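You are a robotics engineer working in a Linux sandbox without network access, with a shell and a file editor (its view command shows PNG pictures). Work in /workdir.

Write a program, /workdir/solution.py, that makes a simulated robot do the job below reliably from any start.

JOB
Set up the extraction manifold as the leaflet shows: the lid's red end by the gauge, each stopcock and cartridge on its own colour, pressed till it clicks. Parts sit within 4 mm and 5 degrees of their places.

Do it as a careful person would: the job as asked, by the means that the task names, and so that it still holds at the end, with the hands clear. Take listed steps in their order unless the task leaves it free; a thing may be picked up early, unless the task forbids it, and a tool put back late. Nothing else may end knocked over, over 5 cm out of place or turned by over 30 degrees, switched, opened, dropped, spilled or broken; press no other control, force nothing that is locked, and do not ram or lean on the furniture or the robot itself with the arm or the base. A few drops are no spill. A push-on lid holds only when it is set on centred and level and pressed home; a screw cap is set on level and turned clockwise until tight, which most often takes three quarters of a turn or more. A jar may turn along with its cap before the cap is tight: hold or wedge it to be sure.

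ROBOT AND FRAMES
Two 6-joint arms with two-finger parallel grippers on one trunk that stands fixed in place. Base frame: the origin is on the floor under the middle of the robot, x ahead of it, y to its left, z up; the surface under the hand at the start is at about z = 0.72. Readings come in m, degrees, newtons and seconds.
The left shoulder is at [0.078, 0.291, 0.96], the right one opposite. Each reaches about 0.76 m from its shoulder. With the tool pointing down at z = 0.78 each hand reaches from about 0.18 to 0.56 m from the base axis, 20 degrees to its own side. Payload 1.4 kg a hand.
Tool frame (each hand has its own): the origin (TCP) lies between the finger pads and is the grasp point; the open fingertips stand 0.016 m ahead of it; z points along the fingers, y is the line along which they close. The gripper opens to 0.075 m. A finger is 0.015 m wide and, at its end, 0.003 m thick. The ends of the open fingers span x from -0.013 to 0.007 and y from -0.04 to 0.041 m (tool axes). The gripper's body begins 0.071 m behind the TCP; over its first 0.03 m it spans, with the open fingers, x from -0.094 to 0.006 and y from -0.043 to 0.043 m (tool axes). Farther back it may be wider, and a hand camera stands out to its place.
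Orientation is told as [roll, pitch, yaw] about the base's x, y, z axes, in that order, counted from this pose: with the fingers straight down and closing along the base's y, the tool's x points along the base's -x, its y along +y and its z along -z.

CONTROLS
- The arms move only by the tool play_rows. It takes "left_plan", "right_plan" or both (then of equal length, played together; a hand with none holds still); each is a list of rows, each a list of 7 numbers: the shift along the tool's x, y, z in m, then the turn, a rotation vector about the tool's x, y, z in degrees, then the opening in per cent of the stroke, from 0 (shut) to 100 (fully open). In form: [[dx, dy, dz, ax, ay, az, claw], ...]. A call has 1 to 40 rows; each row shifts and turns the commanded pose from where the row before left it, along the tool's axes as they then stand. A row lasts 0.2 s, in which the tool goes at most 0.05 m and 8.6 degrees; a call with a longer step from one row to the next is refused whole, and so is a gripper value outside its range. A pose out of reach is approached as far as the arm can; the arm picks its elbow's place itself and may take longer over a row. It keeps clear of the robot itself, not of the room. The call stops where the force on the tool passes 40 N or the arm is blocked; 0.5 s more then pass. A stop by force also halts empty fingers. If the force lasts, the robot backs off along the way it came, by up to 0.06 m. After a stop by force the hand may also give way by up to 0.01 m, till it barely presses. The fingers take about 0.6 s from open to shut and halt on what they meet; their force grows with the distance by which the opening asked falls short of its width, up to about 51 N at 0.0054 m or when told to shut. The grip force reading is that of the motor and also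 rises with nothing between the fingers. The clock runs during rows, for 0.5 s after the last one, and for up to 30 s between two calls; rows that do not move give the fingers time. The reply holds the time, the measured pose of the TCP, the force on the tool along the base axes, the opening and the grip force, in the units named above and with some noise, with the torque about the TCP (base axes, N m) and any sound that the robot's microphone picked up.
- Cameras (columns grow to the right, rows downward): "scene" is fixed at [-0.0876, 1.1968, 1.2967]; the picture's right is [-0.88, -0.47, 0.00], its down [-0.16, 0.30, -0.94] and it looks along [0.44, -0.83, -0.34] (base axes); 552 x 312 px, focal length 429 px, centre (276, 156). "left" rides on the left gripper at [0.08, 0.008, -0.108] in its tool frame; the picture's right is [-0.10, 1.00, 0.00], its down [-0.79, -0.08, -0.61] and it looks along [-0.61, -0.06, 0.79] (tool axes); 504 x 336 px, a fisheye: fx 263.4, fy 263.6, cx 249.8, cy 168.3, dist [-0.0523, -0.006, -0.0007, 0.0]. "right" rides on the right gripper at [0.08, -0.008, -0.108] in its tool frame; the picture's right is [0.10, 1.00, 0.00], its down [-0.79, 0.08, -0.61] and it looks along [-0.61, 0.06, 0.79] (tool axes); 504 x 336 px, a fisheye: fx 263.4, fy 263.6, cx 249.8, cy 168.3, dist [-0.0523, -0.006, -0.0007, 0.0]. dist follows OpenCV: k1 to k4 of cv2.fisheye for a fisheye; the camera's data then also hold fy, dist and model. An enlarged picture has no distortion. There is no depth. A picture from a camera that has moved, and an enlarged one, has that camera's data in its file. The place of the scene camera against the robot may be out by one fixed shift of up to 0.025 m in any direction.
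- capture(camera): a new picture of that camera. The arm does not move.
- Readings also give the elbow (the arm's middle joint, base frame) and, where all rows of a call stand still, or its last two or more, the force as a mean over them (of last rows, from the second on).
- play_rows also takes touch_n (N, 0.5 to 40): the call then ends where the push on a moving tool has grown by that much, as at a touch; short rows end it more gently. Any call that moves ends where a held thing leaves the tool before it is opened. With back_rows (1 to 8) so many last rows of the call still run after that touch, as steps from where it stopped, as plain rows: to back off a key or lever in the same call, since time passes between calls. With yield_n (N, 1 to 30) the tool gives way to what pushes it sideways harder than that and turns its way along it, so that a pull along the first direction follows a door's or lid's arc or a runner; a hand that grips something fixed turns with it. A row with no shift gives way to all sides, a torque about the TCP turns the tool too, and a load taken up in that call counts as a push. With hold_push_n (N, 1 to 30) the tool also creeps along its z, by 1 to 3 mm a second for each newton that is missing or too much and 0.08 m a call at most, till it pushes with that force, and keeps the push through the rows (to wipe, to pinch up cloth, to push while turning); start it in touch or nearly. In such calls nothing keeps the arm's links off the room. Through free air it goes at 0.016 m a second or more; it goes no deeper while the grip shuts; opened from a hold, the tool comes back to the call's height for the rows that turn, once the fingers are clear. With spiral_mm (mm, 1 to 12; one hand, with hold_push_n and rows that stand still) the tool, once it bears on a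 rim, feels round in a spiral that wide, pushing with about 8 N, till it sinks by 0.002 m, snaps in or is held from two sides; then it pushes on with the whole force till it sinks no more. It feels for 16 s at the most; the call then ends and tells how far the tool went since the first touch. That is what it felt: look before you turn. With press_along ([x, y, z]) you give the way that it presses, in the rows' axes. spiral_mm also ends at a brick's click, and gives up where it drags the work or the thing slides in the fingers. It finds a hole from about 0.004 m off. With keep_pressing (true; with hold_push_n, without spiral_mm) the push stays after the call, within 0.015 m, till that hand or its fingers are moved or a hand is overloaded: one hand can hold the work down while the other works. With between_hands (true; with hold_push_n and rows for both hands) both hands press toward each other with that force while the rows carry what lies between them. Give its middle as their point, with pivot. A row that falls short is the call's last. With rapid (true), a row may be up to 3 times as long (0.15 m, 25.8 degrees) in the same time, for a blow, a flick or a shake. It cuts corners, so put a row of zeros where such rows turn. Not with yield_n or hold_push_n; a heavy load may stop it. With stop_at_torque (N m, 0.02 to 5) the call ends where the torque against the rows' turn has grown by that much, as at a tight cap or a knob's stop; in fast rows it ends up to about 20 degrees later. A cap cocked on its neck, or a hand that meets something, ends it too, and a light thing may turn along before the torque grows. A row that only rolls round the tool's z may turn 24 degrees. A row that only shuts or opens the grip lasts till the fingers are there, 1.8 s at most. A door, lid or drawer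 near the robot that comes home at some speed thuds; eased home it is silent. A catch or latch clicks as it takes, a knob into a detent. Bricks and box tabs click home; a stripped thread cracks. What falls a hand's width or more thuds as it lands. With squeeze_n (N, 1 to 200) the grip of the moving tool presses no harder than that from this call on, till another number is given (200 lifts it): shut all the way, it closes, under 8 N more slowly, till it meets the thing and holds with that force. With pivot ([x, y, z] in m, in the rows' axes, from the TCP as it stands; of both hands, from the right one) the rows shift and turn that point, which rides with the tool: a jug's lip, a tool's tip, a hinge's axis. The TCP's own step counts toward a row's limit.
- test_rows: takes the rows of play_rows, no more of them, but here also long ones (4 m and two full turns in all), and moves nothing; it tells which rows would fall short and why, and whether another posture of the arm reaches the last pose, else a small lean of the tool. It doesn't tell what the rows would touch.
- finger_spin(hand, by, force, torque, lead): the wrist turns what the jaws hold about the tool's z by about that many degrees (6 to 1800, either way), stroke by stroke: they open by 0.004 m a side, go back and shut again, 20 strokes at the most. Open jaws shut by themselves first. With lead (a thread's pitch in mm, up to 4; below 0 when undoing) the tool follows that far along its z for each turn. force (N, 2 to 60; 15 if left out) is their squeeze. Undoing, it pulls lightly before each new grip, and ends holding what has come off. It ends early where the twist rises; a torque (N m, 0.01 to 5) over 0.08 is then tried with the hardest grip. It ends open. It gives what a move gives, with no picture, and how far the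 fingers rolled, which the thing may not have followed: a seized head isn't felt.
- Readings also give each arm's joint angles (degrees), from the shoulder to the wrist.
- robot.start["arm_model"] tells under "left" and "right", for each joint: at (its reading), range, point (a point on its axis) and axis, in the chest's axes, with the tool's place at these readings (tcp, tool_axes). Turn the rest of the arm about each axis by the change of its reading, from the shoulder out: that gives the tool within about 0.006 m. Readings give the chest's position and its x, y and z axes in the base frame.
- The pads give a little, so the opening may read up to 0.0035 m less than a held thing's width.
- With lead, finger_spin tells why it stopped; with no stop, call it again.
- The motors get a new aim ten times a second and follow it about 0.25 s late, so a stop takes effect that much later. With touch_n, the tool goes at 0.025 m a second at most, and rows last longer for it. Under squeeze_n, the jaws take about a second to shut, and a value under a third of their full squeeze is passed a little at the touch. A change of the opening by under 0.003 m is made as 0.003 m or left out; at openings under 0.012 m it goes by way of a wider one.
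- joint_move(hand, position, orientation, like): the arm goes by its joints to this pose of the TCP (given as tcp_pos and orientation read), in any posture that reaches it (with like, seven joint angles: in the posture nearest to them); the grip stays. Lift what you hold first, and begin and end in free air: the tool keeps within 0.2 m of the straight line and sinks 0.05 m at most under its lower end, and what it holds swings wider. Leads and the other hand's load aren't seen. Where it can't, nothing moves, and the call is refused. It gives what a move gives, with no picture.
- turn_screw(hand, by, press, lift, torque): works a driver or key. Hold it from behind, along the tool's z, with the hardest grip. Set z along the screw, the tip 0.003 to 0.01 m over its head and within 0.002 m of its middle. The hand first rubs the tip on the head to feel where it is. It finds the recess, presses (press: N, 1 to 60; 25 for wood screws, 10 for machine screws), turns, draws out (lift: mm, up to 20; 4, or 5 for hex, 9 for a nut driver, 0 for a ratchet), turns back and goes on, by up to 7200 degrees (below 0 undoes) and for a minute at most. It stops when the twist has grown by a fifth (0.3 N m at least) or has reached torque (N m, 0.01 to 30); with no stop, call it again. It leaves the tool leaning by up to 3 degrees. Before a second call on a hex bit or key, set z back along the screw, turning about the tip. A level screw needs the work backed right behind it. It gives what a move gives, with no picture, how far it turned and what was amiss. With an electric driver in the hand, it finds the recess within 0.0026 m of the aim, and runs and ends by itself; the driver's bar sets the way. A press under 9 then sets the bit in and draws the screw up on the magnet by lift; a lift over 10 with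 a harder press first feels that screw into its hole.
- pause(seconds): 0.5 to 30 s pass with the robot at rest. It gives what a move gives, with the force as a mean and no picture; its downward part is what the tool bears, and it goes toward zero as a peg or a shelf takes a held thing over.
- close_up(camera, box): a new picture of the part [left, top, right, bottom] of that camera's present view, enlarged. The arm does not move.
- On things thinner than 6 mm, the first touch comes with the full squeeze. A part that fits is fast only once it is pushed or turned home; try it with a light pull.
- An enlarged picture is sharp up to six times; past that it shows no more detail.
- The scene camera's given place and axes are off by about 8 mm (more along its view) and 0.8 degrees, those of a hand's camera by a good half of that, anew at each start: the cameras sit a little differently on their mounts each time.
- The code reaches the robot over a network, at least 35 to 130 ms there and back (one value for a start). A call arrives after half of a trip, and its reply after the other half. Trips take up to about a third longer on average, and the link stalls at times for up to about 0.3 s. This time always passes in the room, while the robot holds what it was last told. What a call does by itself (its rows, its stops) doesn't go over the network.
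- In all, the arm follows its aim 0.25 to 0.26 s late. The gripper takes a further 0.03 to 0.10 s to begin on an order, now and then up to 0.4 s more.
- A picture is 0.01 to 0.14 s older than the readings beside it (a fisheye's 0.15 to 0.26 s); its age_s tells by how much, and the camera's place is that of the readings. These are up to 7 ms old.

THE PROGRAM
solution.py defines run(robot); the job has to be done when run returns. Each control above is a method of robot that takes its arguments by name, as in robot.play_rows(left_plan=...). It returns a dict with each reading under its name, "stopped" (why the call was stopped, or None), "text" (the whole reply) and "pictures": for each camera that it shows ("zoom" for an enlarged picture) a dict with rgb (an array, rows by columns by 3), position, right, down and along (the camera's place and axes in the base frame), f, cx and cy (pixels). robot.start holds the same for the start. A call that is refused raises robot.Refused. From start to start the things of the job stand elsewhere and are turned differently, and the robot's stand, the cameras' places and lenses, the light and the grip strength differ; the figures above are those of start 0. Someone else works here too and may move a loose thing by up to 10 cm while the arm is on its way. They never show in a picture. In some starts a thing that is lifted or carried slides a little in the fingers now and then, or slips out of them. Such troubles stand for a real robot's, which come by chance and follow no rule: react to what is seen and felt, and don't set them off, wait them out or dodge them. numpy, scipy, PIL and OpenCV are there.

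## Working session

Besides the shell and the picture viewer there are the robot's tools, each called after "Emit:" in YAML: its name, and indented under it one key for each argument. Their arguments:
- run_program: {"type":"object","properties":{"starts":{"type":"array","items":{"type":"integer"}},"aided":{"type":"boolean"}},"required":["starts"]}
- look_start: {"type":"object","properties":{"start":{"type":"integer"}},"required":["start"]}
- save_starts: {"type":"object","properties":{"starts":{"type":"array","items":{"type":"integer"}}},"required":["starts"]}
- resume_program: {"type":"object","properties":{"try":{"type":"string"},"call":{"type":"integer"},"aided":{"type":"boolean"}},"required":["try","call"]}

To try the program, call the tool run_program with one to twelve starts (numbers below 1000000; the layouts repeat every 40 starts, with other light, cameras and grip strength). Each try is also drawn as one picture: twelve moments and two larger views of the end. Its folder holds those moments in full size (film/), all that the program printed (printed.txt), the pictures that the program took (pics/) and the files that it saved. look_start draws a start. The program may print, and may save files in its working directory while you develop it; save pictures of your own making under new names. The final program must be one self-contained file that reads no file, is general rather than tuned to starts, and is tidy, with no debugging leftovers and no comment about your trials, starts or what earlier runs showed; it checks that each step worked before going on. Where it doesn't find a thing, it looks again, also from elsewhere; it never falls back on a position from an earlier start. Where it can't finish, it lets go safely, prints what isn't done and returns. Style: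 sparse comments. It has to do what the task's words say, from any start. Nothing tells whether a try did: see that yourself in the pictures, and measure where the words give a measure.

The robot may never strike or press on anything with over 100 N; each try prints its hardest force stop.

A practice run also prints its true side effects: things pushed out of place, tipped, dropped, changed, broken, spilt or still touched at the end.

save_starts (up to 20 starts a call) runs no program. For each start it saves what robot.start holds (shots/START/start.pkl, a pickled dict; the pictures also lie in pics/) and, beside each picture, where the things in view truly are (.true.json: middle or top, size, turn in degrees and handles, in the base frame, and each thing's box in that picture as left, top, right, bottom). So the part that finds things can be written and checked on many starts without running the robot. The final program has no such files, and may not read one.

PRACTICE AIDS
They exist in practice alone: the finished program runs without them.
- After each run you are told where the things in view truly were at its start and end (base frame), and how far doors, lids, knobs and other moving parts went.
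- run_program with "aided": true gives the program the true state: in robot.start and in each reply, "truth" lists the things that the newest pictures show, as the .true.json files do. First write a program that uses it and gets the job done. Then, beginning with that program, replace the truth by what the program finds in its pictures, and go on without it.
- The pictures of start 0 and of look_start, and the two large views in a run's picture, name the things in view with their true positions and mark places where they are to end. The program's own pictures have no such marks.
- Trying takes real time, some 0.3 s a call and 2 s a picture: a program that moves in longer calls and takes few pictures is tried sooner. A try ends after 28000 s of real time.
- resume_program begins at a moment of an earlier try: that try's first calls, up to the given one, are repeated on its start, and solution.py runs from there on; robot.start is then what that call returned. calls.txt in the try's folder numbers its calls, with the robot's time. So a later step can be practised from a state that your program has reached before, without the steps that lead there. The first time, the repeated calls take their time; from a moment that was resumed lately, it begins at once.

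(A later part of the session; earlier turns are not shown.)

```bash
cd /workdir; wc -l src/*.py; cat src/60_space.py src/62_grips.py
```

```text
   212 src/10_base.py
   304 src/20_arm.py
   220 src/30_view.py
   147 src/35_shapes.py
    50 src/36_models.py
   257 src/40_fit.py
   178 src/50_find.py
   173 src/60_space.py
   177 src/62_grips.py
   193 src/64_routes.py
   140 src/70_bench.py
   310 src/72_eyes.py
   395 src/75_hands.py
   195 src/80_job.py
   152 src/90_dev.py
  3103 total
# ---------------------------------------------------------------- keeping clear

def finger_back(z):
    return np.interp(-z, (-0.016, 0.037, 0.052), (-0.009, -0.052, -0.094))


def under_finger(points, margin=0.0):
    """Whether points in the tool frame lie within a finger's outline."""
    x, z = points[..., 0], points[..., 2]
    return (z < 0.016 + margin) & (x < 0.006 + margin) & (x > finger_back(z) - 1.3 * margin)


def hand_spheres():
    """Spheres that cover the shut hand, with a margin that grows away from the tips: x, y, z, radius, jaw."""
    spheres = []
    for z, count in (0.015, 3), (0.011, 3), (0.006, 4), (0, 4), (-0.008, 4), (-0.018, 4), (-0.03, 4), (-0.044, 4):
        r = np.interp(-z, (-0.015, 0.012, 0.052), (0.001, 0.0033, 0.011))
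        spheres += [(x, jaw * r, z, 1.4 * r - 0.0004, jaw) for x in np.linspace(finger_back(z) + r, 0.006 - r, count) for jaw in (1, -1)]
    spheres += [(x, y, -0.068, 0.022, 0) for x in (-0.08, -0.056, -0.032, -0.008) for y in (-0.028, 0, 0.028)]
    spheres += [(-0.044, 0, z, 0.04, 0) for z in (-0.105, -0.135)]
    return np.array(spheres + [(0.02, 0, -0.118, 0.015, 0), (0.045, 0, -0.118, 0.015, 0), (0.08, 0, -0.112, 0.032, 0)])


HAND = hand_spheres()
TIPS = (HAND[:, 2] > -0.01).sum()
LINKS = np.array([(0, 0, 1, 0.048), (0, 1, 0, 0.048), (0.25, 0.75, 0, 0.045), (0.5, 0.5, 0, 0.045), (0.8, 0.2, 0, 0.05)])
BODY = Solids.join([box(DARK, 260, 760, 0, 1000, -10), box(DARK, 352, 870, 795, 852), box(DARK, 200, 300, 0, 1500, -60)])


def arm_spheres(arm, q, gap, load=np.zeros((0, 4))):
    """Centres and radii of spheres that cover the arm and its load, for a stack of postures."""
    origins, axes, T = chain(arm.side, q)
    motor = origins[:, 4:5] + 0.055 * SIDES[arm.side] * axes[:, 4:5]
    local = np.r_[HAND[:, :3], load[:, :3]] + np.r_[HAND[:, 4], 0 * load[:, 3]][:, None] * EY * np.reshape(gap, (-1, 1, 1)) / 2
    centres = np.concatenate([local @ T[:, :3, :3].transpose(0, 2, 1) + T[:, None, :3, 3], LINKS[:, :3] @ origins[:, 2:5], motor], 1)
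    return apply(arm.base, centres), np.r_[HAND[:, 3], load[:, 3], LINKS[:, 3], 0.047]


def load_spheres(thing, grasp):
    """Spheres that cover a held thing, in the tool frame."""
    length, width, height = EXTENT[thing.kind]
    if thing.kind in LYING:
        points = [(0, 0, z, width / 2 + 0.002) for z in np.arange(width / 2, height, 0.01)]
    else:
        points = [(x, y, 0.012, 0.014) for x in np.linspace(-1, 1, 11) * (length / 2 - 0.01) for y in np.array([-1, 0, 1]) * (width / 2 - 0.01)]
    points = np.array(points)
    return np.c_[apply(inv(grasp), points[:, :3]), points[:, 3]]


def load_of(arm):
    return load_spheres(arm.held, arm.grasp) if arm.held else np.zeros((0, 4))


def arm_solids(arm, q):
    """An arm in this posture as something to be kept well away from."""
    centres, radii = arm_spheres(arm, q[None], arm.gap)
    big = radii > 0.03
    return [solid(DARK, arm.fk(q) @ pose(None, (-0.04, 0, -0.035)), (65, 70, 60), False)] + [
        tube(DARK, r, z - r, z + r, x=x, y=y) for (x, y, z), r in zip(1000 * centres[0, big], 1000 * radii[big] + np.where(np.flatnonzero(big) < len(HAND), 20, 45))]


def self_slack(arm, q):
    """How far the hand's camera stays from its own forearm."""
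    origins, _, T = chain(arm.side, q)
    camera = T[..., :3, 3] + T[..., :3, :3] @ HAND[-1, :3]
    return norm(LINKS[1:, :3] @ origins[..., 2:5, :] - camera[..., None, :]).min(-1) - 0.08


def reachable(arm, T):
    """Joint angles for tool poses, and a slack that is negative where they can't be used."""
    q, slack = arm.ik(T)
    return q, np.minimum(slack - 3 * DEG, 5 * self_slack(arm, q))


def posts_under(points):
    """Columns that stand in for whatever these landmarks are on."""
    tops = {}
    for x, y, z in 1000 * points:
        cell = round(x / 30), round(y / 30)
        tops[cell] = max(z, tops.get(cell, 0))
    return [tube(DARK, 24, 700, z + 10, x=30 * i, y=30 * j) for (i, j), z in tops.items()]


class Space:
    def __init__(self, groups, outline=None):
        self.solids, self.outline = Solids.join(groups), outline

    def room(self, centres, radii, overhang=0.015):
        """The clearance of a thing at rest, which also has to stay where the bench is known to be."""
        inward = unit(np.roll(self.outline, -1, 0) - self.outline) @ [[0, 1], [-1, 0]]
        footing = ((centres[..., None, :2] - self.outline) * inward).sum(-1).min((-2, -1))
        return np.minimum(self.clearance(centres, radii, 0.035), footing + overhang)

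    def clearance(self, centres, radii, cap=0.02):
        """For each set of spheres, the least distance to a solid, up to the cap."""
        P = centres.reshape(-1, 3).astype(np.float32)
        r = np.tile(radii, len(centres)).astype(np.float32)
        low, high = (P - r[:, None] - cap).T.copy(), (P + r[:, None] + cap).T.copy()
        gaps = np.full(len(P), cap, np.float32)
        for T, size, rounded in zip(self.solids.pose, self.solids.size, self.solids.round):
            size = np.array([size[:2].max(), size[:2].max(), size[2]]) if rounded else size
            least, most = T[:3, 3] - abs(T[:3, :3]) @ size, T[:3, 3] + abs(T[:3, :3]) @ size
            near = np.flatnonzero((low[2] < most[2]) & (low[0] < most[0]) & (high[0] > least[0]) & (low[1] < most[1]) & (high[1] > least[1]))
            if len(near):
                local = (P[near] - T[:3, 3]) @ T[:3, :3]
                out = np.c_[norm(local[:, :2]), abs(local[:, 2])] - size[1:] if rounded else abs(local) - size
                gaps[near] = np.minimum(gaps[near], norm(np.maximum(out, 0)) + np.minimum(out.max(1), 0) - r[near])
        return gaps.reshape(centres.shape[:2]).min(1)


def headroom(centres, radii):
    return (centres[..., 2] - radii).min(-1) - TABLE


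def raised(arm, q):
    """This posture, and others that hold the hand higher."""
    T = arm.fk(q)
    inward = unit((shoulder(arm.side) - T[:3, 3]) * (1, 1, 0))
    shifts = np.array([h * (EZ + r * inward) for h in (0.03, 0.06, 0.1, 0.15, 0.2) for r in (0, 0.7)])
    above, slack = reachable(arm, shifted(T, shifts))
    swung = q - np.outer((7, 14, 22, 32), (0, DEG, 0, 0, 0, 0))
    return np.r_[[q], above[(slack > 0) & (abs(above - q).max(1) < 1)], swung]


def span(a, b):
    """Roughly the farthest that any part of the arm goes between two postures."""
    return norm((b - a) * (0.55, 0.5, 0.4, 0.25, 0.2, 0.15))


def clear_path(arm, start, goal, space, gap, load):
    """Postures to pass on the way to the goal, clear of what is known and above what may have been moved."""
    def measure(q):
        centres, radii = arm_spheres(arm, q, gap, load)
        height = headroom(centres, radii)
        return np.minimum(space.clearance(centres, radii, 0.03), height), height, arm.fk(q)[:, :3, 3]

    def shortfall(a, b):
        q = np.linspace(a, b, int(span(a, b) / 0.02) + 2)
        room, height, tcp = measure(q)
        away = tcp[:, None] - end_tcp
        wanted = np.minimum((end_room - 0.003 + 0.15 * norm(away)).min(1), 0.025)
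        high = np.minimum((end_height - 0.01 + 1.5 * np.maximum(norm(away[..., :2]) - 0.04, 0)).min(1), 0.135)
        return max((wanted - room).max(), 0.1 * (high - height).max(), -self_slack(arm, q).min(), 0)

    end_room, end_height, end_tcp = measure(np.array([start, goal]))
    ups = [(q, shortfall(start, q)) for q in raised(arm, start)]
    downs = [(q, shortfall(goal, q)) for q in raised(arm, goal)]
    ways = sorted(((span(start, a) + span(a, b) + span(b, goal) + 100 * max(up, down), a, b, max(up, down))
                   for (a, up), (b, down) in product(ups, downs)), key=lambda way: way[0])
    least, path = 0.012, None
    for _, a, b, short in ways:
        if short < least:
            short = max(short, shortfall(a, b))
            if short < least:
                least, path = short - 0.001, [a, b, goal]
    return path


def vantages(arm, point):
    """Postures from which the hand's camera sees a point well clear of the fingers, and the camera's places."""
    azimuth, elevation, roll, away = np.array(list(product(
        np.arange(0, 360, 15) * DEG, np.array([15, 25, 35, 50, 65, 80]) * DEG, np.arange(0, 360, 30) * DEG, (0.2, 0.27, 0.35, 0.45)))).T
    R = turn(2, azimuth) @ turn(1, math.pi / 2 + elevation) @ turn(2, roll)
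    eyes = point - away[:, None] * R[:, :, 2]
    q, slack = reachable(arm, pose(R @ turn(0, -17 * DEG), eyes) @ inv(arm.mount))
    return q[slack > 0], eyes[slack > 0]


def in_sight(eyes, point, centres, radii):
    """Whether the lines from the eyes to the point pass all these spheres."""
    way = eyes - point
    t = np.clip((centres - point) @ way.T / (way ** 2).sum(1), 0, 1)
    return (norm(point + t[..., None] * way - centres[:, None]) > radii[:, None]).all(0)
# ---------------------------------------------------------------- choosing grips

TURNS = 48
PUSH = 16
TILTS = (-120, -105, -90, -75, -60, -50, -42, -30, -15, 0, 15, 30, 45, 55, 62, 70, 80, 90, 105, 120, 132)
PADS = np.array([-0.002, 0, 0.01])
TIP_CORNERS = np.array([[0.0055, 0, 0.016], [-0.009, 0, 0.016]])
# Where a part may be pinched: the stretch of its axis, its width there, heights, depth of the axis in the fingers, cost.
LUER = (1, 9), 4.7, (-2, 1), 4.2, 2
PINCHES = {
    "vial": [((0, 92), 16, (72, 82), 7, 0), ((0, 92), 16, (15, 45), 7, 1)],
    "stopcock": [((9, 41), 13, (31, 36, 38.5, 42.5), 6, 0), ((9, 41), 13, (38.5,), 3.4, 2.5), LUER],
    "cartridge": [((12, 71), 15, (20, 28, 37, 45, 53), 7.8, 0), ((12, 71), 15, (28, 50), 4.2, 2.5), LUER],
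}
RING = np.array([heading(a) for a in np.arange(0, 360, 10) * DEG])
KNOBS = {
    "vial": np.zeros((0, 3)),
    "stopcock": np.r_[list(product((-1.7, 1.7), (-12, -9), np.linspace(13, 27, 5))), 6.4 * RING + 9 * EZ] / 1000,
    "cartridge": np.r_[10.5 * RING + 72 * EZ, 7.4 * RING + 12 * EZ, 4 * RING + 9 * EZ] / 1000,
}
SPINS = pose(turn(2, np.arange(TURNS) * 2 * math.pi / TURNS))


@dataclass
class Grips:
    """Tool poses in a thing's frame; those of a round part are each tried at all turns about its axis."""
    pose: np.ndarray
    width: np.ndarray
    cost: np.ndarray
    spins: np.ndarray


def tilt_of(grasp):
    return math.atan2(-grasp[2, 0], -grasp[2, 2])


def contact(kind, grasp, span):
    """How much of this stretch of the axis lies between the pads."""
    axis = np.arange(*span, 0.5)[:, None] * EZ / 1000
    return under_finger(apply(inv(grasp), axis), -0.001).sum() * 0.0005


def fouls(kind, grasps, width):
    """Whether the pads would meet a handle or a flange first."""
    back = inv(grasps)
    knobs = KNOBS[kind] @ np.swapaxes(back[..., :3, :3], -1, -2) + back[..., None, :3, 3]
    return (under_finger(knobs, 0.0015) & (abs(knobs[..., 1]) > width[..., None] / 2 + 0.0002)).any(-1)


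@cache
def grips_for(kind):
    if kind not in PINCHES:
        return bar_grips(kind)
    found = []
    for (span, width, heights, depth, base), tilt in product(PINCHES[kind], np.array(TILTS) * DEG):
        along = np.array([math.sin(tilt), 0, math.cos(tilt)])
        across = cross(along, EY) * (1 if tilt >= 0 else -1)
        pad = along * (along @ (-0.002, 0, 0.011)) + across * ((TIP_CORNERS @ across).max() - depth / 1000)
        R = turn(1, -tilt) @ DOWN
        for height in heights if abs(tilt) > 48 * DEG or not base else ():
            grasp = pose(R, height / 1000 * EZ - R @ pad)
            length = contact(kind, grasp, span)
            if length >= min(0.0062, width / 1000 - 0.001) and not fouls(kind, SPINS @ grasp, np.array(width / 1000)).all():
                cost = base + max(0.011 - length, 0) * 120 + min(max(tilt - 45 * DEG, -0.7 * tilt, 0), 0.8) * 0.8
                found.append((grasp, width / 1000, cost))
    if kind == "stopcock":
        # End to end, which serves to lay it down elsewhere.
        for side, x in product((1, -1), (0.001, -0.002, -0.0045)):
            R = turn(0, side * math.pi / 2)
            found.append((pose(R, 0.0205 * EZ - R @ (x, 0, 0.0115)), 0.041, 1 + 200 * abs(x + 0.002)))
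    return Grips(*map(np.array, zip(*found)), SPINS)


def bar_grips(kind):
    """Pinches across the carrier's top deck or the lid's bar."""
    width, depth = {"carrier": (0.032, 0.012), "lid": (0.028, 0.0145)}[kind]
    found = []
    for x, tilt, side, lean in product(np.arange(-1, 2) * 0.02, np.r_[-30:51:10, 55] * DEG, (0, math.pi), np.r_[-18:19:6] * DEG):
        R = turn(0, lean) @ turn(2, side) @ turn(1, -tilt) @ DOWN
        tip = TIP_CORNERS.mean(0) - 0.005 * EZ
        lowest = ((TIP_CORNERS - tip) @ R[2]).min()
        if kind == "lid":
            lowest -= abs(math.sin(lean)) * (width / 2 + 0.005)
        place = (x, 0, EXTENT[kind][2] - depth - lowest) - R @ tip
        found.append((pose(R, place), width, (x / 0.025) ** 2 + abs(tilt) + (lean / (11 * DEG)) ** 2))
    return Grips(*map(np.array, zip(*found)), SPINS[:1])


@dataclass(eq=False)
class Station:
    """A place where a thing can rest: in what (None for the bench), where in it, and how deep."""
    host: Thing
    local: np.ndarray
    depth: float = 0.0
    cost: float = 0.0
    free_turn: bool = True
    clicks: bool = False
    drop: float = 0.0

    @property
    def pose(self):
        return self.host.pose @ self.local if self.host else self.local

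    @property
    def seat(self):
        return shifted(self.pose, -self.drop * EZ)

    @property
    def mouth(self):
        return apply(self.pose, self.depth * EZ)

    @property
    def lift(self):
        return self.depth + 0.018

    @property
    def upright(self):
        return self.pose[2, 2] > 0.7

    def holds(self, thing):
        miss = twist_of(inv(self.seat) @ thing.pose, np.zeros(3))
        if thing.kind in LYING:
            square = miss[2] < 0.0055 and thing.axis @ self.pose[:3, 2] > math.cos(8 * DEG)
        else:
            square = miss[2] < 0.008 and norm(miss[3:]) < 4.5 * DEG
        fast = thing.fast or not self.clicks and thing.kind != "lid"
        return square and fast and thing.host is self.host and norm(miss[:2]) < 0.012


def opening(kind, width, upright):
    """The least gap with which the fingers come and go."""
    return np.maximum(width, 0.021 * (upright and kind == "cartridge")) + (0.005 if kind in PINCHES else 0.008)


def hardest_push(arm, q):
    """The downward push at which the command would lie so far beyond the tool that the arm counts as blocked."""
    J = jacobian(arm.side, q, PADS)
    give = J[..., 2, :] / STIFFNESS
    lead = (J @ give[..., None])[..., 0]
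    spare = np.where(give > 0, q - LOW, HIGH - q) / (abs(give) + 1e-9)
    return np.minimum(np.minimum(0.095 / norm(lead[..., :3]), 14.5 * DEG / norm(lead[..., 3:])), spare.min(-1))


def visit_costs(arm, kind, grips, station, space, per_metre=0.0, grace=0.0):
    """The cost of each grip, at each turn, on a thing at this station; infinite where it can't be had.

    Poses close to where something went wrong cost more. A grace of 1 waives the margins, for a thing already in hand."""
    T = station.pose @ grips.spins @ grips.pose[:, None]
    gap = np.broadcast_to(opening(kind, grips.width, station.upright)[:, None], T.shape[:2])
    tips = T[..., 2, 3] + (T[..., 2, :3] @ TIP_CORNERS.T).min(-1) - abs(T[..., 2, 1]) * (gap / 2 + 0.002)
    which = np.flatnonzero((tips > TABLE + 0.0003 - 0.005 * grace) & (T[..., 2, 2] < 0.1 + 0.2 * grace))
    T, gap = T.reshape(-1, 4, 4)[which], gap.ravel()[which]
    q, slack = reachable(arm, T)
    above, spare = reachable(arm, shifted(T, station.lift * EZ))
    slack = np.minimum(slack, spare)
    costs = np.full(tips.size, np.inf)
    keep = (slack > -3.5 * DEG * grace) & (abs(above - q).max(-1, initial=0) < 1)
    if keep.any():
        centres, radii = arm_spheres(arm, q[keep], gap[keep])
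        clear = np.minimum(space.clearance(centres, radii, 0.008), space.clearance(centres + 0.02 * EZ, radii, 0.008))
        if kind in LYING:
            # No neighbour may stand between the fingers.
            clear = np.minimum(clear, space.clearance(*arm_spheres(arm, q[keep], 0), 0.008))
        cost = 1.5 * np.maximum(1 - slack[keep] / (8 * DEG), 0) ** 2 + 1.5 * np.exp(-np.maximum(clear, -0.01) / 0.002)
        cost += 0.15 * q[keep, 5] ** 2 + per_metre * span(q[keep], arm.q)
        if station.host and kind in WEIGHT:
            cost += 3 * np.maximum(1 - (above[keep, 2] - 20 * DEG) / (35 * DEG), 0) ** 2
        if kind in LYING and not grace:
            cost += 3 * np.maximum(1 - (np.minimum(q, above)[keep, 2] - 32 * DEG) / (10 * DEG), 0) ** 2
        if station.clicks:
            pressed = q[keep] - PUSH * jacobian(arm.side, q[keep], PADS)[:, 2] / STIFFNESS
            cost += np.maximum(PUSH - hardest_push(arm, q[keep]), 0) ** 2 / 8
            cost += 300 * np.maximum(-0.005 - Space([BODY]).clearance(*arm_spheres(arm, pressed, gap[keep])), 0)
        for upset in arm.upsets:
            cost += 1.5 * np.exp(-(((T[keep] - upset) * (2, 2, 2, 20)) ** 2).sum((1, 2)))
        costs[which[keep]] = np.where((clear > -0.004 - 0.001 * grace) & (headroom(centres, radii) > -0.005 * grace), cost, np.inf)
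    return costs.reshape(tips.shape)
```

```bash
cd /workdir; cat src/64_routes.py src/80_job.py
```

```text
# ------------------------------------------------- routes from a thing's place to its goal

RELAY = 3.0
# Heights at which a fingertip catches behind the bar of a big thing.
HOOKS = {"lid": (0.018, 0.025, 0.028), "carrier": (0.055,)}
CHANCE = np.random.default_rng(1)


@dataclass
class Shove:
    """A push with the shut fingertips, from a pose just behind the thing, and what a pick would cost after it."""
    cost: float
    thing: Thing
    arm: Arm
    start: np.ndarray
    way: np.ndarray
    length: float


@dataclass
class Leg:
    """One pick and one put."""
    cost: float
    arm: Arm
    grasp: np.ndarray
    width: float
    station: Station


def squared(place):
    """A round part's pose without its turn about its axis, and that turn in steps."""
    R = frame_along(place[:3, 2], EX if place[2, 2] > 0.7 else EZ)
    return pose(R, place[:3, 3]), round(yaw_of(R.T @ place[:3, :3]) / (2 * math.pi) * TURNS)


@cache
def own_costs(kind):
    """What each grip costs in itself, at each turn about the thing's axis."""
    grips = grips_for(kind)
    foul = kind in LYING and fouls(kind, grips.spins @ grips.pose[:, None], grips.width[:, None])
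    return np.where(foul, np.inf, grips.cost[:, None])


def pick_costs(thing, arms, space):
    """What it costs each arm to get each grip on the thing where it is."""
    here, roll = squared(thing.pose) if thing.kind in LYING else (thing.pose, 0)
    return np.roll([visit_costs(arm, thing.kind, grips_for(thing.kind), Station(None, here, thing.depth), space, 0.3) for arm in arms], -roll, 2)


def easiest_pick(thing, arms, space):
    return (own_costs(thing.kind) + pick_costs(thing, arms, space)).min()


def route(thing, goals, relays, arms, space, whim=0.0, limit=np.inf):
    """The first leg of the cheapest way to a goal; relays() gives places to set the thing down between.

    Whim adds that much chance to the costs, so that a grip that failed is not tried for ever.
    No pick may cost more than the limit, the grip's own cost apart."""
    kind, grips, own = thing.kind, grips_for(thing.kind), own_costs(thing.kind)
    turns = len(grips.spins)

    def afford(costs):
        return np.where(costs < limit + whim, costs, np.inf)

    picks = own + afford(pick_costs(thing, arms, space)) + whim * CHANCE.random((len(arms), *own.shape))
    if not np.isfinite(picks).any():
        return None

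    def table(station):
        return np.array([visit_costs(arm, kind, grips, station, space) for arm in arms])

    tables = [table(goal) for goal in goals]
    puts = [goal.cost + (t.min(-1, keepdims=True) + 0 * own.clip(0, 1) if goal.free_turn else t) for goal, t in zip(goals, tables)]
    stations = list(goals)
    if np.min(np.array(puts) + picks) > np.min(picks) + RELAY + 1:
        stops = [(s, t) for s in relays() for t in [table(s)] if np.isfinite(t).any()]
        shift = (np.arange(turns) + np.arange(turns)[:, None]) % turns
        for _ in range(2):
            onward = own + np.min(puts, 0)
            puts, stations = puts[:len(goals)], list(goals)
            for station, t in stops:
                # What it costs to get on from the relay, for each turn that the thing may be left in.
                rolled = t[..., shift]
                value = (afford(rolled) + onward[:, :, None]).min((0, 1, 3))
                if np.isfinite(value).any():
                    puts.append(RELAY + station.cost + (rolled + value[:, None]).min(2))
                    stations.append(replace(station, cost=np.minimum(value - value.min(), 5)))
    total = np.array(puts) + picks
    s, a, g, f = np.unravel_index(total.argmin(), total.shape)
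    if np.isfinite(total.min()):
        return Leg(total.min(), arms[a], grips.spins[f] @ grips.pose[g], grips.width[g], stations[s])
    return None


def free_spots(thing, space, count):
    """Places on the bench, well apart, where the thing could lie clear of everything."""
    spheres = load_spheres(thing, np.eye(4))
    grid = product(np.arange(0.29, 0.66, 0.025), np.arange(-0.35, 0.4, 0.025), np.arange(0, 360, 30) * DEG)
    if thing.kind in LYING:
        places = np.array([squared(laid(thing.kind, 0, *spot, 0, TABLE).pose)[0] for spot in grid])
    else:
        places = np.array([flat(x, y, TABLE, yaw) for x, y, yaw in grid])
    centres = spheres[:, :3] @ places[:, :3, :3].transpose(0, 2, 1) + places[:, None, :3, 3]
    room = space.room(centres, spheres[:, 3])
    middles = centres.mean(1)
    worth = np.where(room > 0.012, 6 * room - norm(middles[:, :2] - (0.35, 0)), -np.inf)
    spots = []
    for _ in range(count):
        k = worth.argmax()
        if np.isfinite(worth[k]):
            spots.append(Station(None, places[k], 0, 30 * (0.035 - room[k])))
            alike = (places[:, :3, :3] * places[k, :3, :3]).sum((1, 2)) > 2.9
            worth[alike & (norm(middles - middles[k]) < 0.07)] = -np.inf
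    return spots


def pusher(stack, spot, shift, heights, arms, space):
    """The arm that best pushes a stack of things at this spot, and its pose with the shut fingertips just behind it; or None."""
    thing, own, way = stack[0], Space([t.hull for t in stack]), unit(shift)
    azimuth, tilt, roll, behind, height = np.array(list(product(
        np.arange(0, 360, 30) * DEG, np.arange(0, 61, 15) * DEG, np.arange(0, 360, 30) * DEG,
        (0.016, 0.022, 0.029, 0.037, 0.047), heights))).T
    R = turn(2, azimuth) @ turn(1, -tilt) @ turn(2, roll) @ DOWN
    places = spot - behind[:, None] * way - R @ TIP_CORNERS.mean(0)
    places[:, 2] = (thing.at()[2] if thing.kind in HOOKS else thing.corners[:, 2].min()) + height - (R[:, 2] @ TIP_CORNERS.T).min(1)
    starts, costs = pose(R, places), tilt + 40 * behind + 50 * height + np.maximum(-R[:, :, 2] @ way, 0)
    least, chosen = np.inf, None
    for arm in arms:
        q, slack = reachable(arm, np.array([shifted(starts, step) for step in (0 * EZ, shift, 0.025 * EZ)]))
        fit = np.flatnonzero((slack.min(0) > 0) & (np.ptp(q, axis=0).max(1) < 0.9))
        if len(fit):
            (first, radii), (last, _) = (arm_spheres(arm, postures[fit], 0) for postures in q[:2])
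            clear = np.min([space.clearance(first, radii), space.clearance(last, radii), headroom(first, radii) + 0.004], 0)
            tips, rest = own.clearance(first[:, :TIPS], radii[:TIPS]), own.clearance(first[:, TIPS:], radii[TIPS:])
            cost = costs[fit] + 2 * np.exp(-clear / 0.003) + 2 * np.exp(-slack.min(0)[fit] / (6 * DEG))
            cost[(clear < 0) | (tips < 0.002) | (tips > 0.013) | (rest < tips + 0.001)] = np.inf
            if cost.min() < least:
                least, chosen = cost.min(), (arm, starts[fit[cost.argmin()]])
    return chosen


def run_up(thing, arm, start, way):
    """How far the shut fingers go this way before they touch the thing."""
    steps = np.arange(0, 0.05, 0.001)
    touch = Space([thing.hull]).clearance(*arm_spheres(arm, arm.ik(shifted(start, steps[:, None] * way))[0], 0)) < 0
    return steps[touch.argmax()]


def pushed(thing, spot, shift):
    """The thing after it has been pushed so far at this spot."""
    gyration = EXTENT[thing.kind][0] / 3.6
    moment = cross(spot - thing.centre, unit(shift))[2] / gyration
    gone = shift / (1 + moment ** 2)
    return thing.moved(motion(np.r_[gone, 0, 0, norm(gone) * moment / gyration], thing.centre))


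def plan_shove(thing, arms, space):
    """The shove that brings the thing to more room or within reach, if there is one."""
    big = thing.kind in HOOKS
    spots = thing.centre + np.outer((0, -0.085, 0.085) if big else 0, thing.pose[:3, 0])
    pushes = [(spot, way) for spot in spots for way in RING if not big or abs(way @ thing.pose[:3, 1]) > 0.85]
    lengths, spheres = np.arange(5) * (0.02 if big else 0.015), load_spheres(thing, np.eye(4))
    after = np.array([[pushed(thing, spot, length * way) for length in lengths] for spot, way in pushes])
    covers = np.array([apply(t.pose, spheres[:, :3]) for t in after.flat])
    room = space.room(covers, spheres[:, 3], 0.07 if big else 0.015).reshape(after.shape)
    away = np.reshape([min(norm(t.centre - shoulder(arm.side)) for arm in arms) for t in after.flat], after.shape)
    worth = (0.5 * room if big else 6 * room - 5 * np.maximum(away - 0.55, 0)) - abs(away - 0.45) + 0.01 * CHANCE.random(room.shape)
    worth[np.minimum.accumulate(room, 1) < np.minimum(room[:, :1], 0.012 if big else 0.003) - 0.001] = -np.inf
    picks = np.full(after.shape, np.inf)
    for i, k in np.argwhere(np.isfinite(worth[:, 1:])) + (0, 1):
        picks[i, k] = easiest_pick(after[i, k], arms, space)
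    worth += 0.03 * np.maximum(8 - picks, 0)
    better = worth > worth[:, :1] + 0.012
    for i, k in np.argwhere(better)[np.argsort(-worth[better])]:
        spot, way = pushes[i]
        chosen = pusher([thing], spot, (lengths[k] + 0.004) * way, HOOKS.get(thing.kind, [0.002]), arms, space)
        if chosen:
            return Shove(picks[i, k], thing, *chosen, way, lengths[k])
    return None


def plan_clearing(stack, part, arms, space, rest):
    """Likewise for a rack or the tank that hems a part in; the rest is the space without that stack and the part."""
    thing, choices = stack[0], []
    spheres, heights = load_spheres(thing, inv(thing.pose)), (0.02, 0.035) if thing.kind == "tank" else [0.008]
    for local in EX, -EX, EY, -EY:
        way = thing.pose[:3, :3] @ local
        room = space.room(spheres[:, :3] + np.outer((0, 0.015, 0.03), way)[:, None], spheres[:, 3], 0.04)
        cost = easiest_pick(part, arms, Space([rest.solids] + [t.moved(pose(None, 0.025 * way)).hull for t in stack]))
        if cost < 8 and room.min() > min(room[0], 0) - 0.001:
            chosen = pusher(stack, apply(thing.pose, local * (0.008 - EXTENT[thing.kind] / 2)), 0.035 * way, heights, arms, space)
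            choices += [Shove(cost, thing, *chosen, way, 0.025)] if chosen else []
    return min(choices, key=lambda choice: choice.cost, default=None)
# ---------------------------------------------------------------- the job

STEPS = ("carrier", "vial", "lid", "stopcock", "cartridge")
FLOOR = 0.009


class Job(Hands):
    def need(self, kind, colour=UNKNOWN):
        """The thing as it is known; one that hasn't been seen yet counts as lost."""
        if not self.the(kind, colour):
            self.things.append(Thing(kind, flat(0.45, 0, TABLE, 0), colour, lost=True))
        return self.the(kind, colour)

    def found(self, kind):
        if self.need(kind).lost:
            self.search(self.the(kind))
        return self.the(kind)

    def take_stock(self):
        self.survey()
        for kind in SIGNS:
            try:
                self.found(kind)
            except (Failed, self.robot.Refused):
                self.things.remove(self.the(kind))

    def vacant(self, stations, thing):
        return [s for s in stations if all(norm(t.at() - s.pose[:3, 3]) > 0.012 for t in self.others(thing) if t.kind in LYING)]

    def port(self, colour):
        return Station(self.the("lid"), flat(row(0.035)[colour], 0, 0.023, 0), 0.009, 1)

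    def socket(self, stopcock):
        return Station(stopcock, flat(0, 0, 0.032, 0), 0.009)

    def stops(self, thing):
        """Handy places to set the thing down for a new grip: its rack's holes, its port, or across the tank's rim."""
        rack = self.the(thing.kind + " rack")
        if thing.kind == "lid":
            return [Station(self.the("tank"), flat(x, 0, 0.118, yaw * DEG), 0, 0.5)
                    for x in (-0.05, 0, 0.05) for yaw in range(0, 360, 15) if 25 < yaw % 180 < 155]
        holes = [Station(rack, flat(x, 0, SEAT[thing.kind], 0), SUNK[thing.kind], 1) for x in row(0.04) if rack and not rack.lost]
        return self.vacant(holes, thing) + ([self.port(thing.colour)] if thing.kind == "stopcock" else [])

    def spots(self, thing):
        return self.stops(thing) + free_spots(thing, self.space(thing), 36)

    def refuges(self, thing, cost=0.0):
        """Where to leave a thing that can't go to its goal; at worst on its end, to fall over."""
        spots = [replace(s, cost=s.cost + cost) for s in self.spots(thing)]
        return spots + [Station(None, pose(None, s.pose[:3, 3]), 0, cost + 30) for s in spots if not s.upright]

    def plan(self, thing, goals, whim, limit):
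        legs = []
        for relays in self.stops, self.spots:
            if not legs or legs[0].cost > 10 + whim:
                legs += filter(None, [route(thing, goals, lambda: relays(thing), self.arms, self.space(thing), whim, limit)])
        if not legs:
            raise Stuck(f"the {thing} can't be reached")
        return legs[-1]

    def holder(self, thing):
        return next((arm for arm in self.arms if arm.held is thing), None)

    def carry(self, thing, goals, mishaps, whim, limit):
        """One leg of the thing's way. After a mishap with the thing in hand, it is tried again or set down in turn."""
        aims, cost = goals if mishaps % 2 else [], 10
        if not self.holder(thing):
            leg = self.pick(thing, lambda: self.plan(thing, goals, whim, limit))
            aims, cost = goals if leg.station in goals else [leg.station], leg.cost + 6
        self.put(self.holder(thing), aims + self.refuges(thing, cost))

    def catch_up(self, thing, goals):
        """Finds the thing again, and whatever else has to be known to move it."""
        for host in [t for t in self.things if t.lost and t.kind in SIGNS and t is not thing]:
            with suppress(Stuck):
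                self.search(host)
            for t in self.stack(host):
                t.lost = False
        if thing.lost:
            sockets = [self.socket(t) for t in self.others(thing) if t.kind == "stopcock" and t.upright and thing.kind in PARTS]
            self.search(thing, goals + self.stops(thing) + sockets)

    def move(self, thing, shoves, limit):
        """Takes the thing to its place, in as many legs as it takes; tells whether it got there.

        Where all its grips cost more than the limit it is shoved first, so many times at most."""
        note("==", thing, shoves, limit)
        goals, mishaps, troubled, stuck = self.goals(thing), 0, False, False
        for count in range(10 + 2 * shoves):
            try:
                if troubled:
                    self.recover()
                troubled = False
                self.catch_up(thing, goals)
                if any(goal.holds(thing) for goal in goals):
                    thing.fast |= thing.kind in WEIGHT
                    note_checkpoint(self, thing)
                    return True
                if stuck:
                    self.shove(self.best_shove(thing))
                    shoves, stuck = shoves - 1, False
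                else:
                    if thing.kind == "stopcock" and count > 1:
                        goals[-1].cost *= 0.6
                    self.carry(thing, goals, mishaps, 0.6 * max(mishaps, count - 3), limit)
            except Stuck as trouble:
                note("STUCK", trouble)
                if stuck or not shoves or thing.lost:
                    break
                stuck = True
            except (Failed, self.robot.Refused) as trouble:
                note("TROUBLE", trouble, thing.centre)
                mishaps, troubled, stuck = mishaps + 1, True, False
                for arm in self.arms:
                    arm.upsets = arm.upsets[-7:] + [arm.tool]
        self.let_go()
        return any(goal.holds(thing) for goal in goals)

    def let_go(self):
        """Sets down whatever is still held; at worst right where it is."""
        for last in False, False, True:
            with suppress(Failed, self.robot.Refused):
                self.recover()
                for arm in self.arms:
                    if arm.held and last:
                        thing, arm.held = arm.held, None
                        arm.rise(TABLE + 0.002 - thing.corners[:, 2].min())
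                        thing.lost, arm.weight = True, 0.0
                        self.recover()
                    elif arm.held:
                        self.put(arm, self.refuges(arm.held))

    # -- the leaflet's steps

    def goals(self, thing):
        if thing.kind == "carrier":
            return [Station(self.found("tank"), flat(0, 0, FLOOR + drop, yaw), 0.118 - FLOOR - drop, 100 * drop, drop=drop)
                    for drop in (0, 0.01, 0.02, 0.03) for yaw in (0, math.pi)]
        if thing.kind == "vial":
            return self.vacant([Station(self.the("carrier"), flat(x, 0, 0.004, 0), 0.063) for x in row(0.035)], thing)[:2]
        if thing.kind == "lid":
            return [Station(self.the("tank"), flat(0, 0, LID_SEAT, 0), 0.009)]
        if thing.kind == "stopcock":
            port = replace(self.port(thing.colour), cost=0, clicks=True)
            return [replace(port, free_turn=False), replace(port, cost=12)]
        return [replace(self.socket(self.the("stopcock", thing.colour)), clicks=True)]

    def members(self, kind):
        if kind == "vial":
            self.found("vial rack")
            return [t for t in self.things if t.kind == "vial"]
        things = [self.need(kind, colour) for colour in (range(6) if kind in PARTS else [UNKNOWN])]
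        # One whose nose sticks in another rides along with that one, and has its turn later.
        return sorted(things, key=lambda t: any(norm(t.at() - self.socket(other).pose[:3, 3]) < 0.008 for other in things))

    def place(self, things):
        """Brings all these things to their places, the easy ones first."""
        for shoves, daring in (0, 1), (0, 1), (4, 1.3), (3, 99):
            things = [t for t in things if not self.move(t, shoves, daring * (5 if t.kind in LYING else 2.2))]
        if things:
            raise Failed("not in place: " + ", ".join(map(str, things)))

    def lid_is_home(self):
        lid = self.the("lid")
        for _ in range(3):
            with suppress(Failed, self.robot.Refused):
                self.recover()
                self.catch_up(lid, [])
                self.secure_lid(lid)
                return True
        self.seat_lid(lid)
        lid.lost = False
        return False

    def park(self):
        self.let_go()
        for arm in self.arms:
            with suppress(Failed, self.robot.Refused):
                self.travel(arm, RETREATS[1], STROKE)


def run(robot):
    job, steps, home = Job(robot), list(STEPS), True
    try:
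        job.take_stock()
        while steps:
            job.place(job.members(steps[0]))
            if steps.pop(0) in PARTS:
                home = job.lid_is_home()
        print("The manifold is set up." if home else "All parts are on, but the lid is not seen to lie level in the tank.")
    except (Failed, robot.Refused) as trouble:
        print(f"Stopped ({trouble}). Steps not done: {', '.join(steps)}.")
    finally:
        job.park()
```

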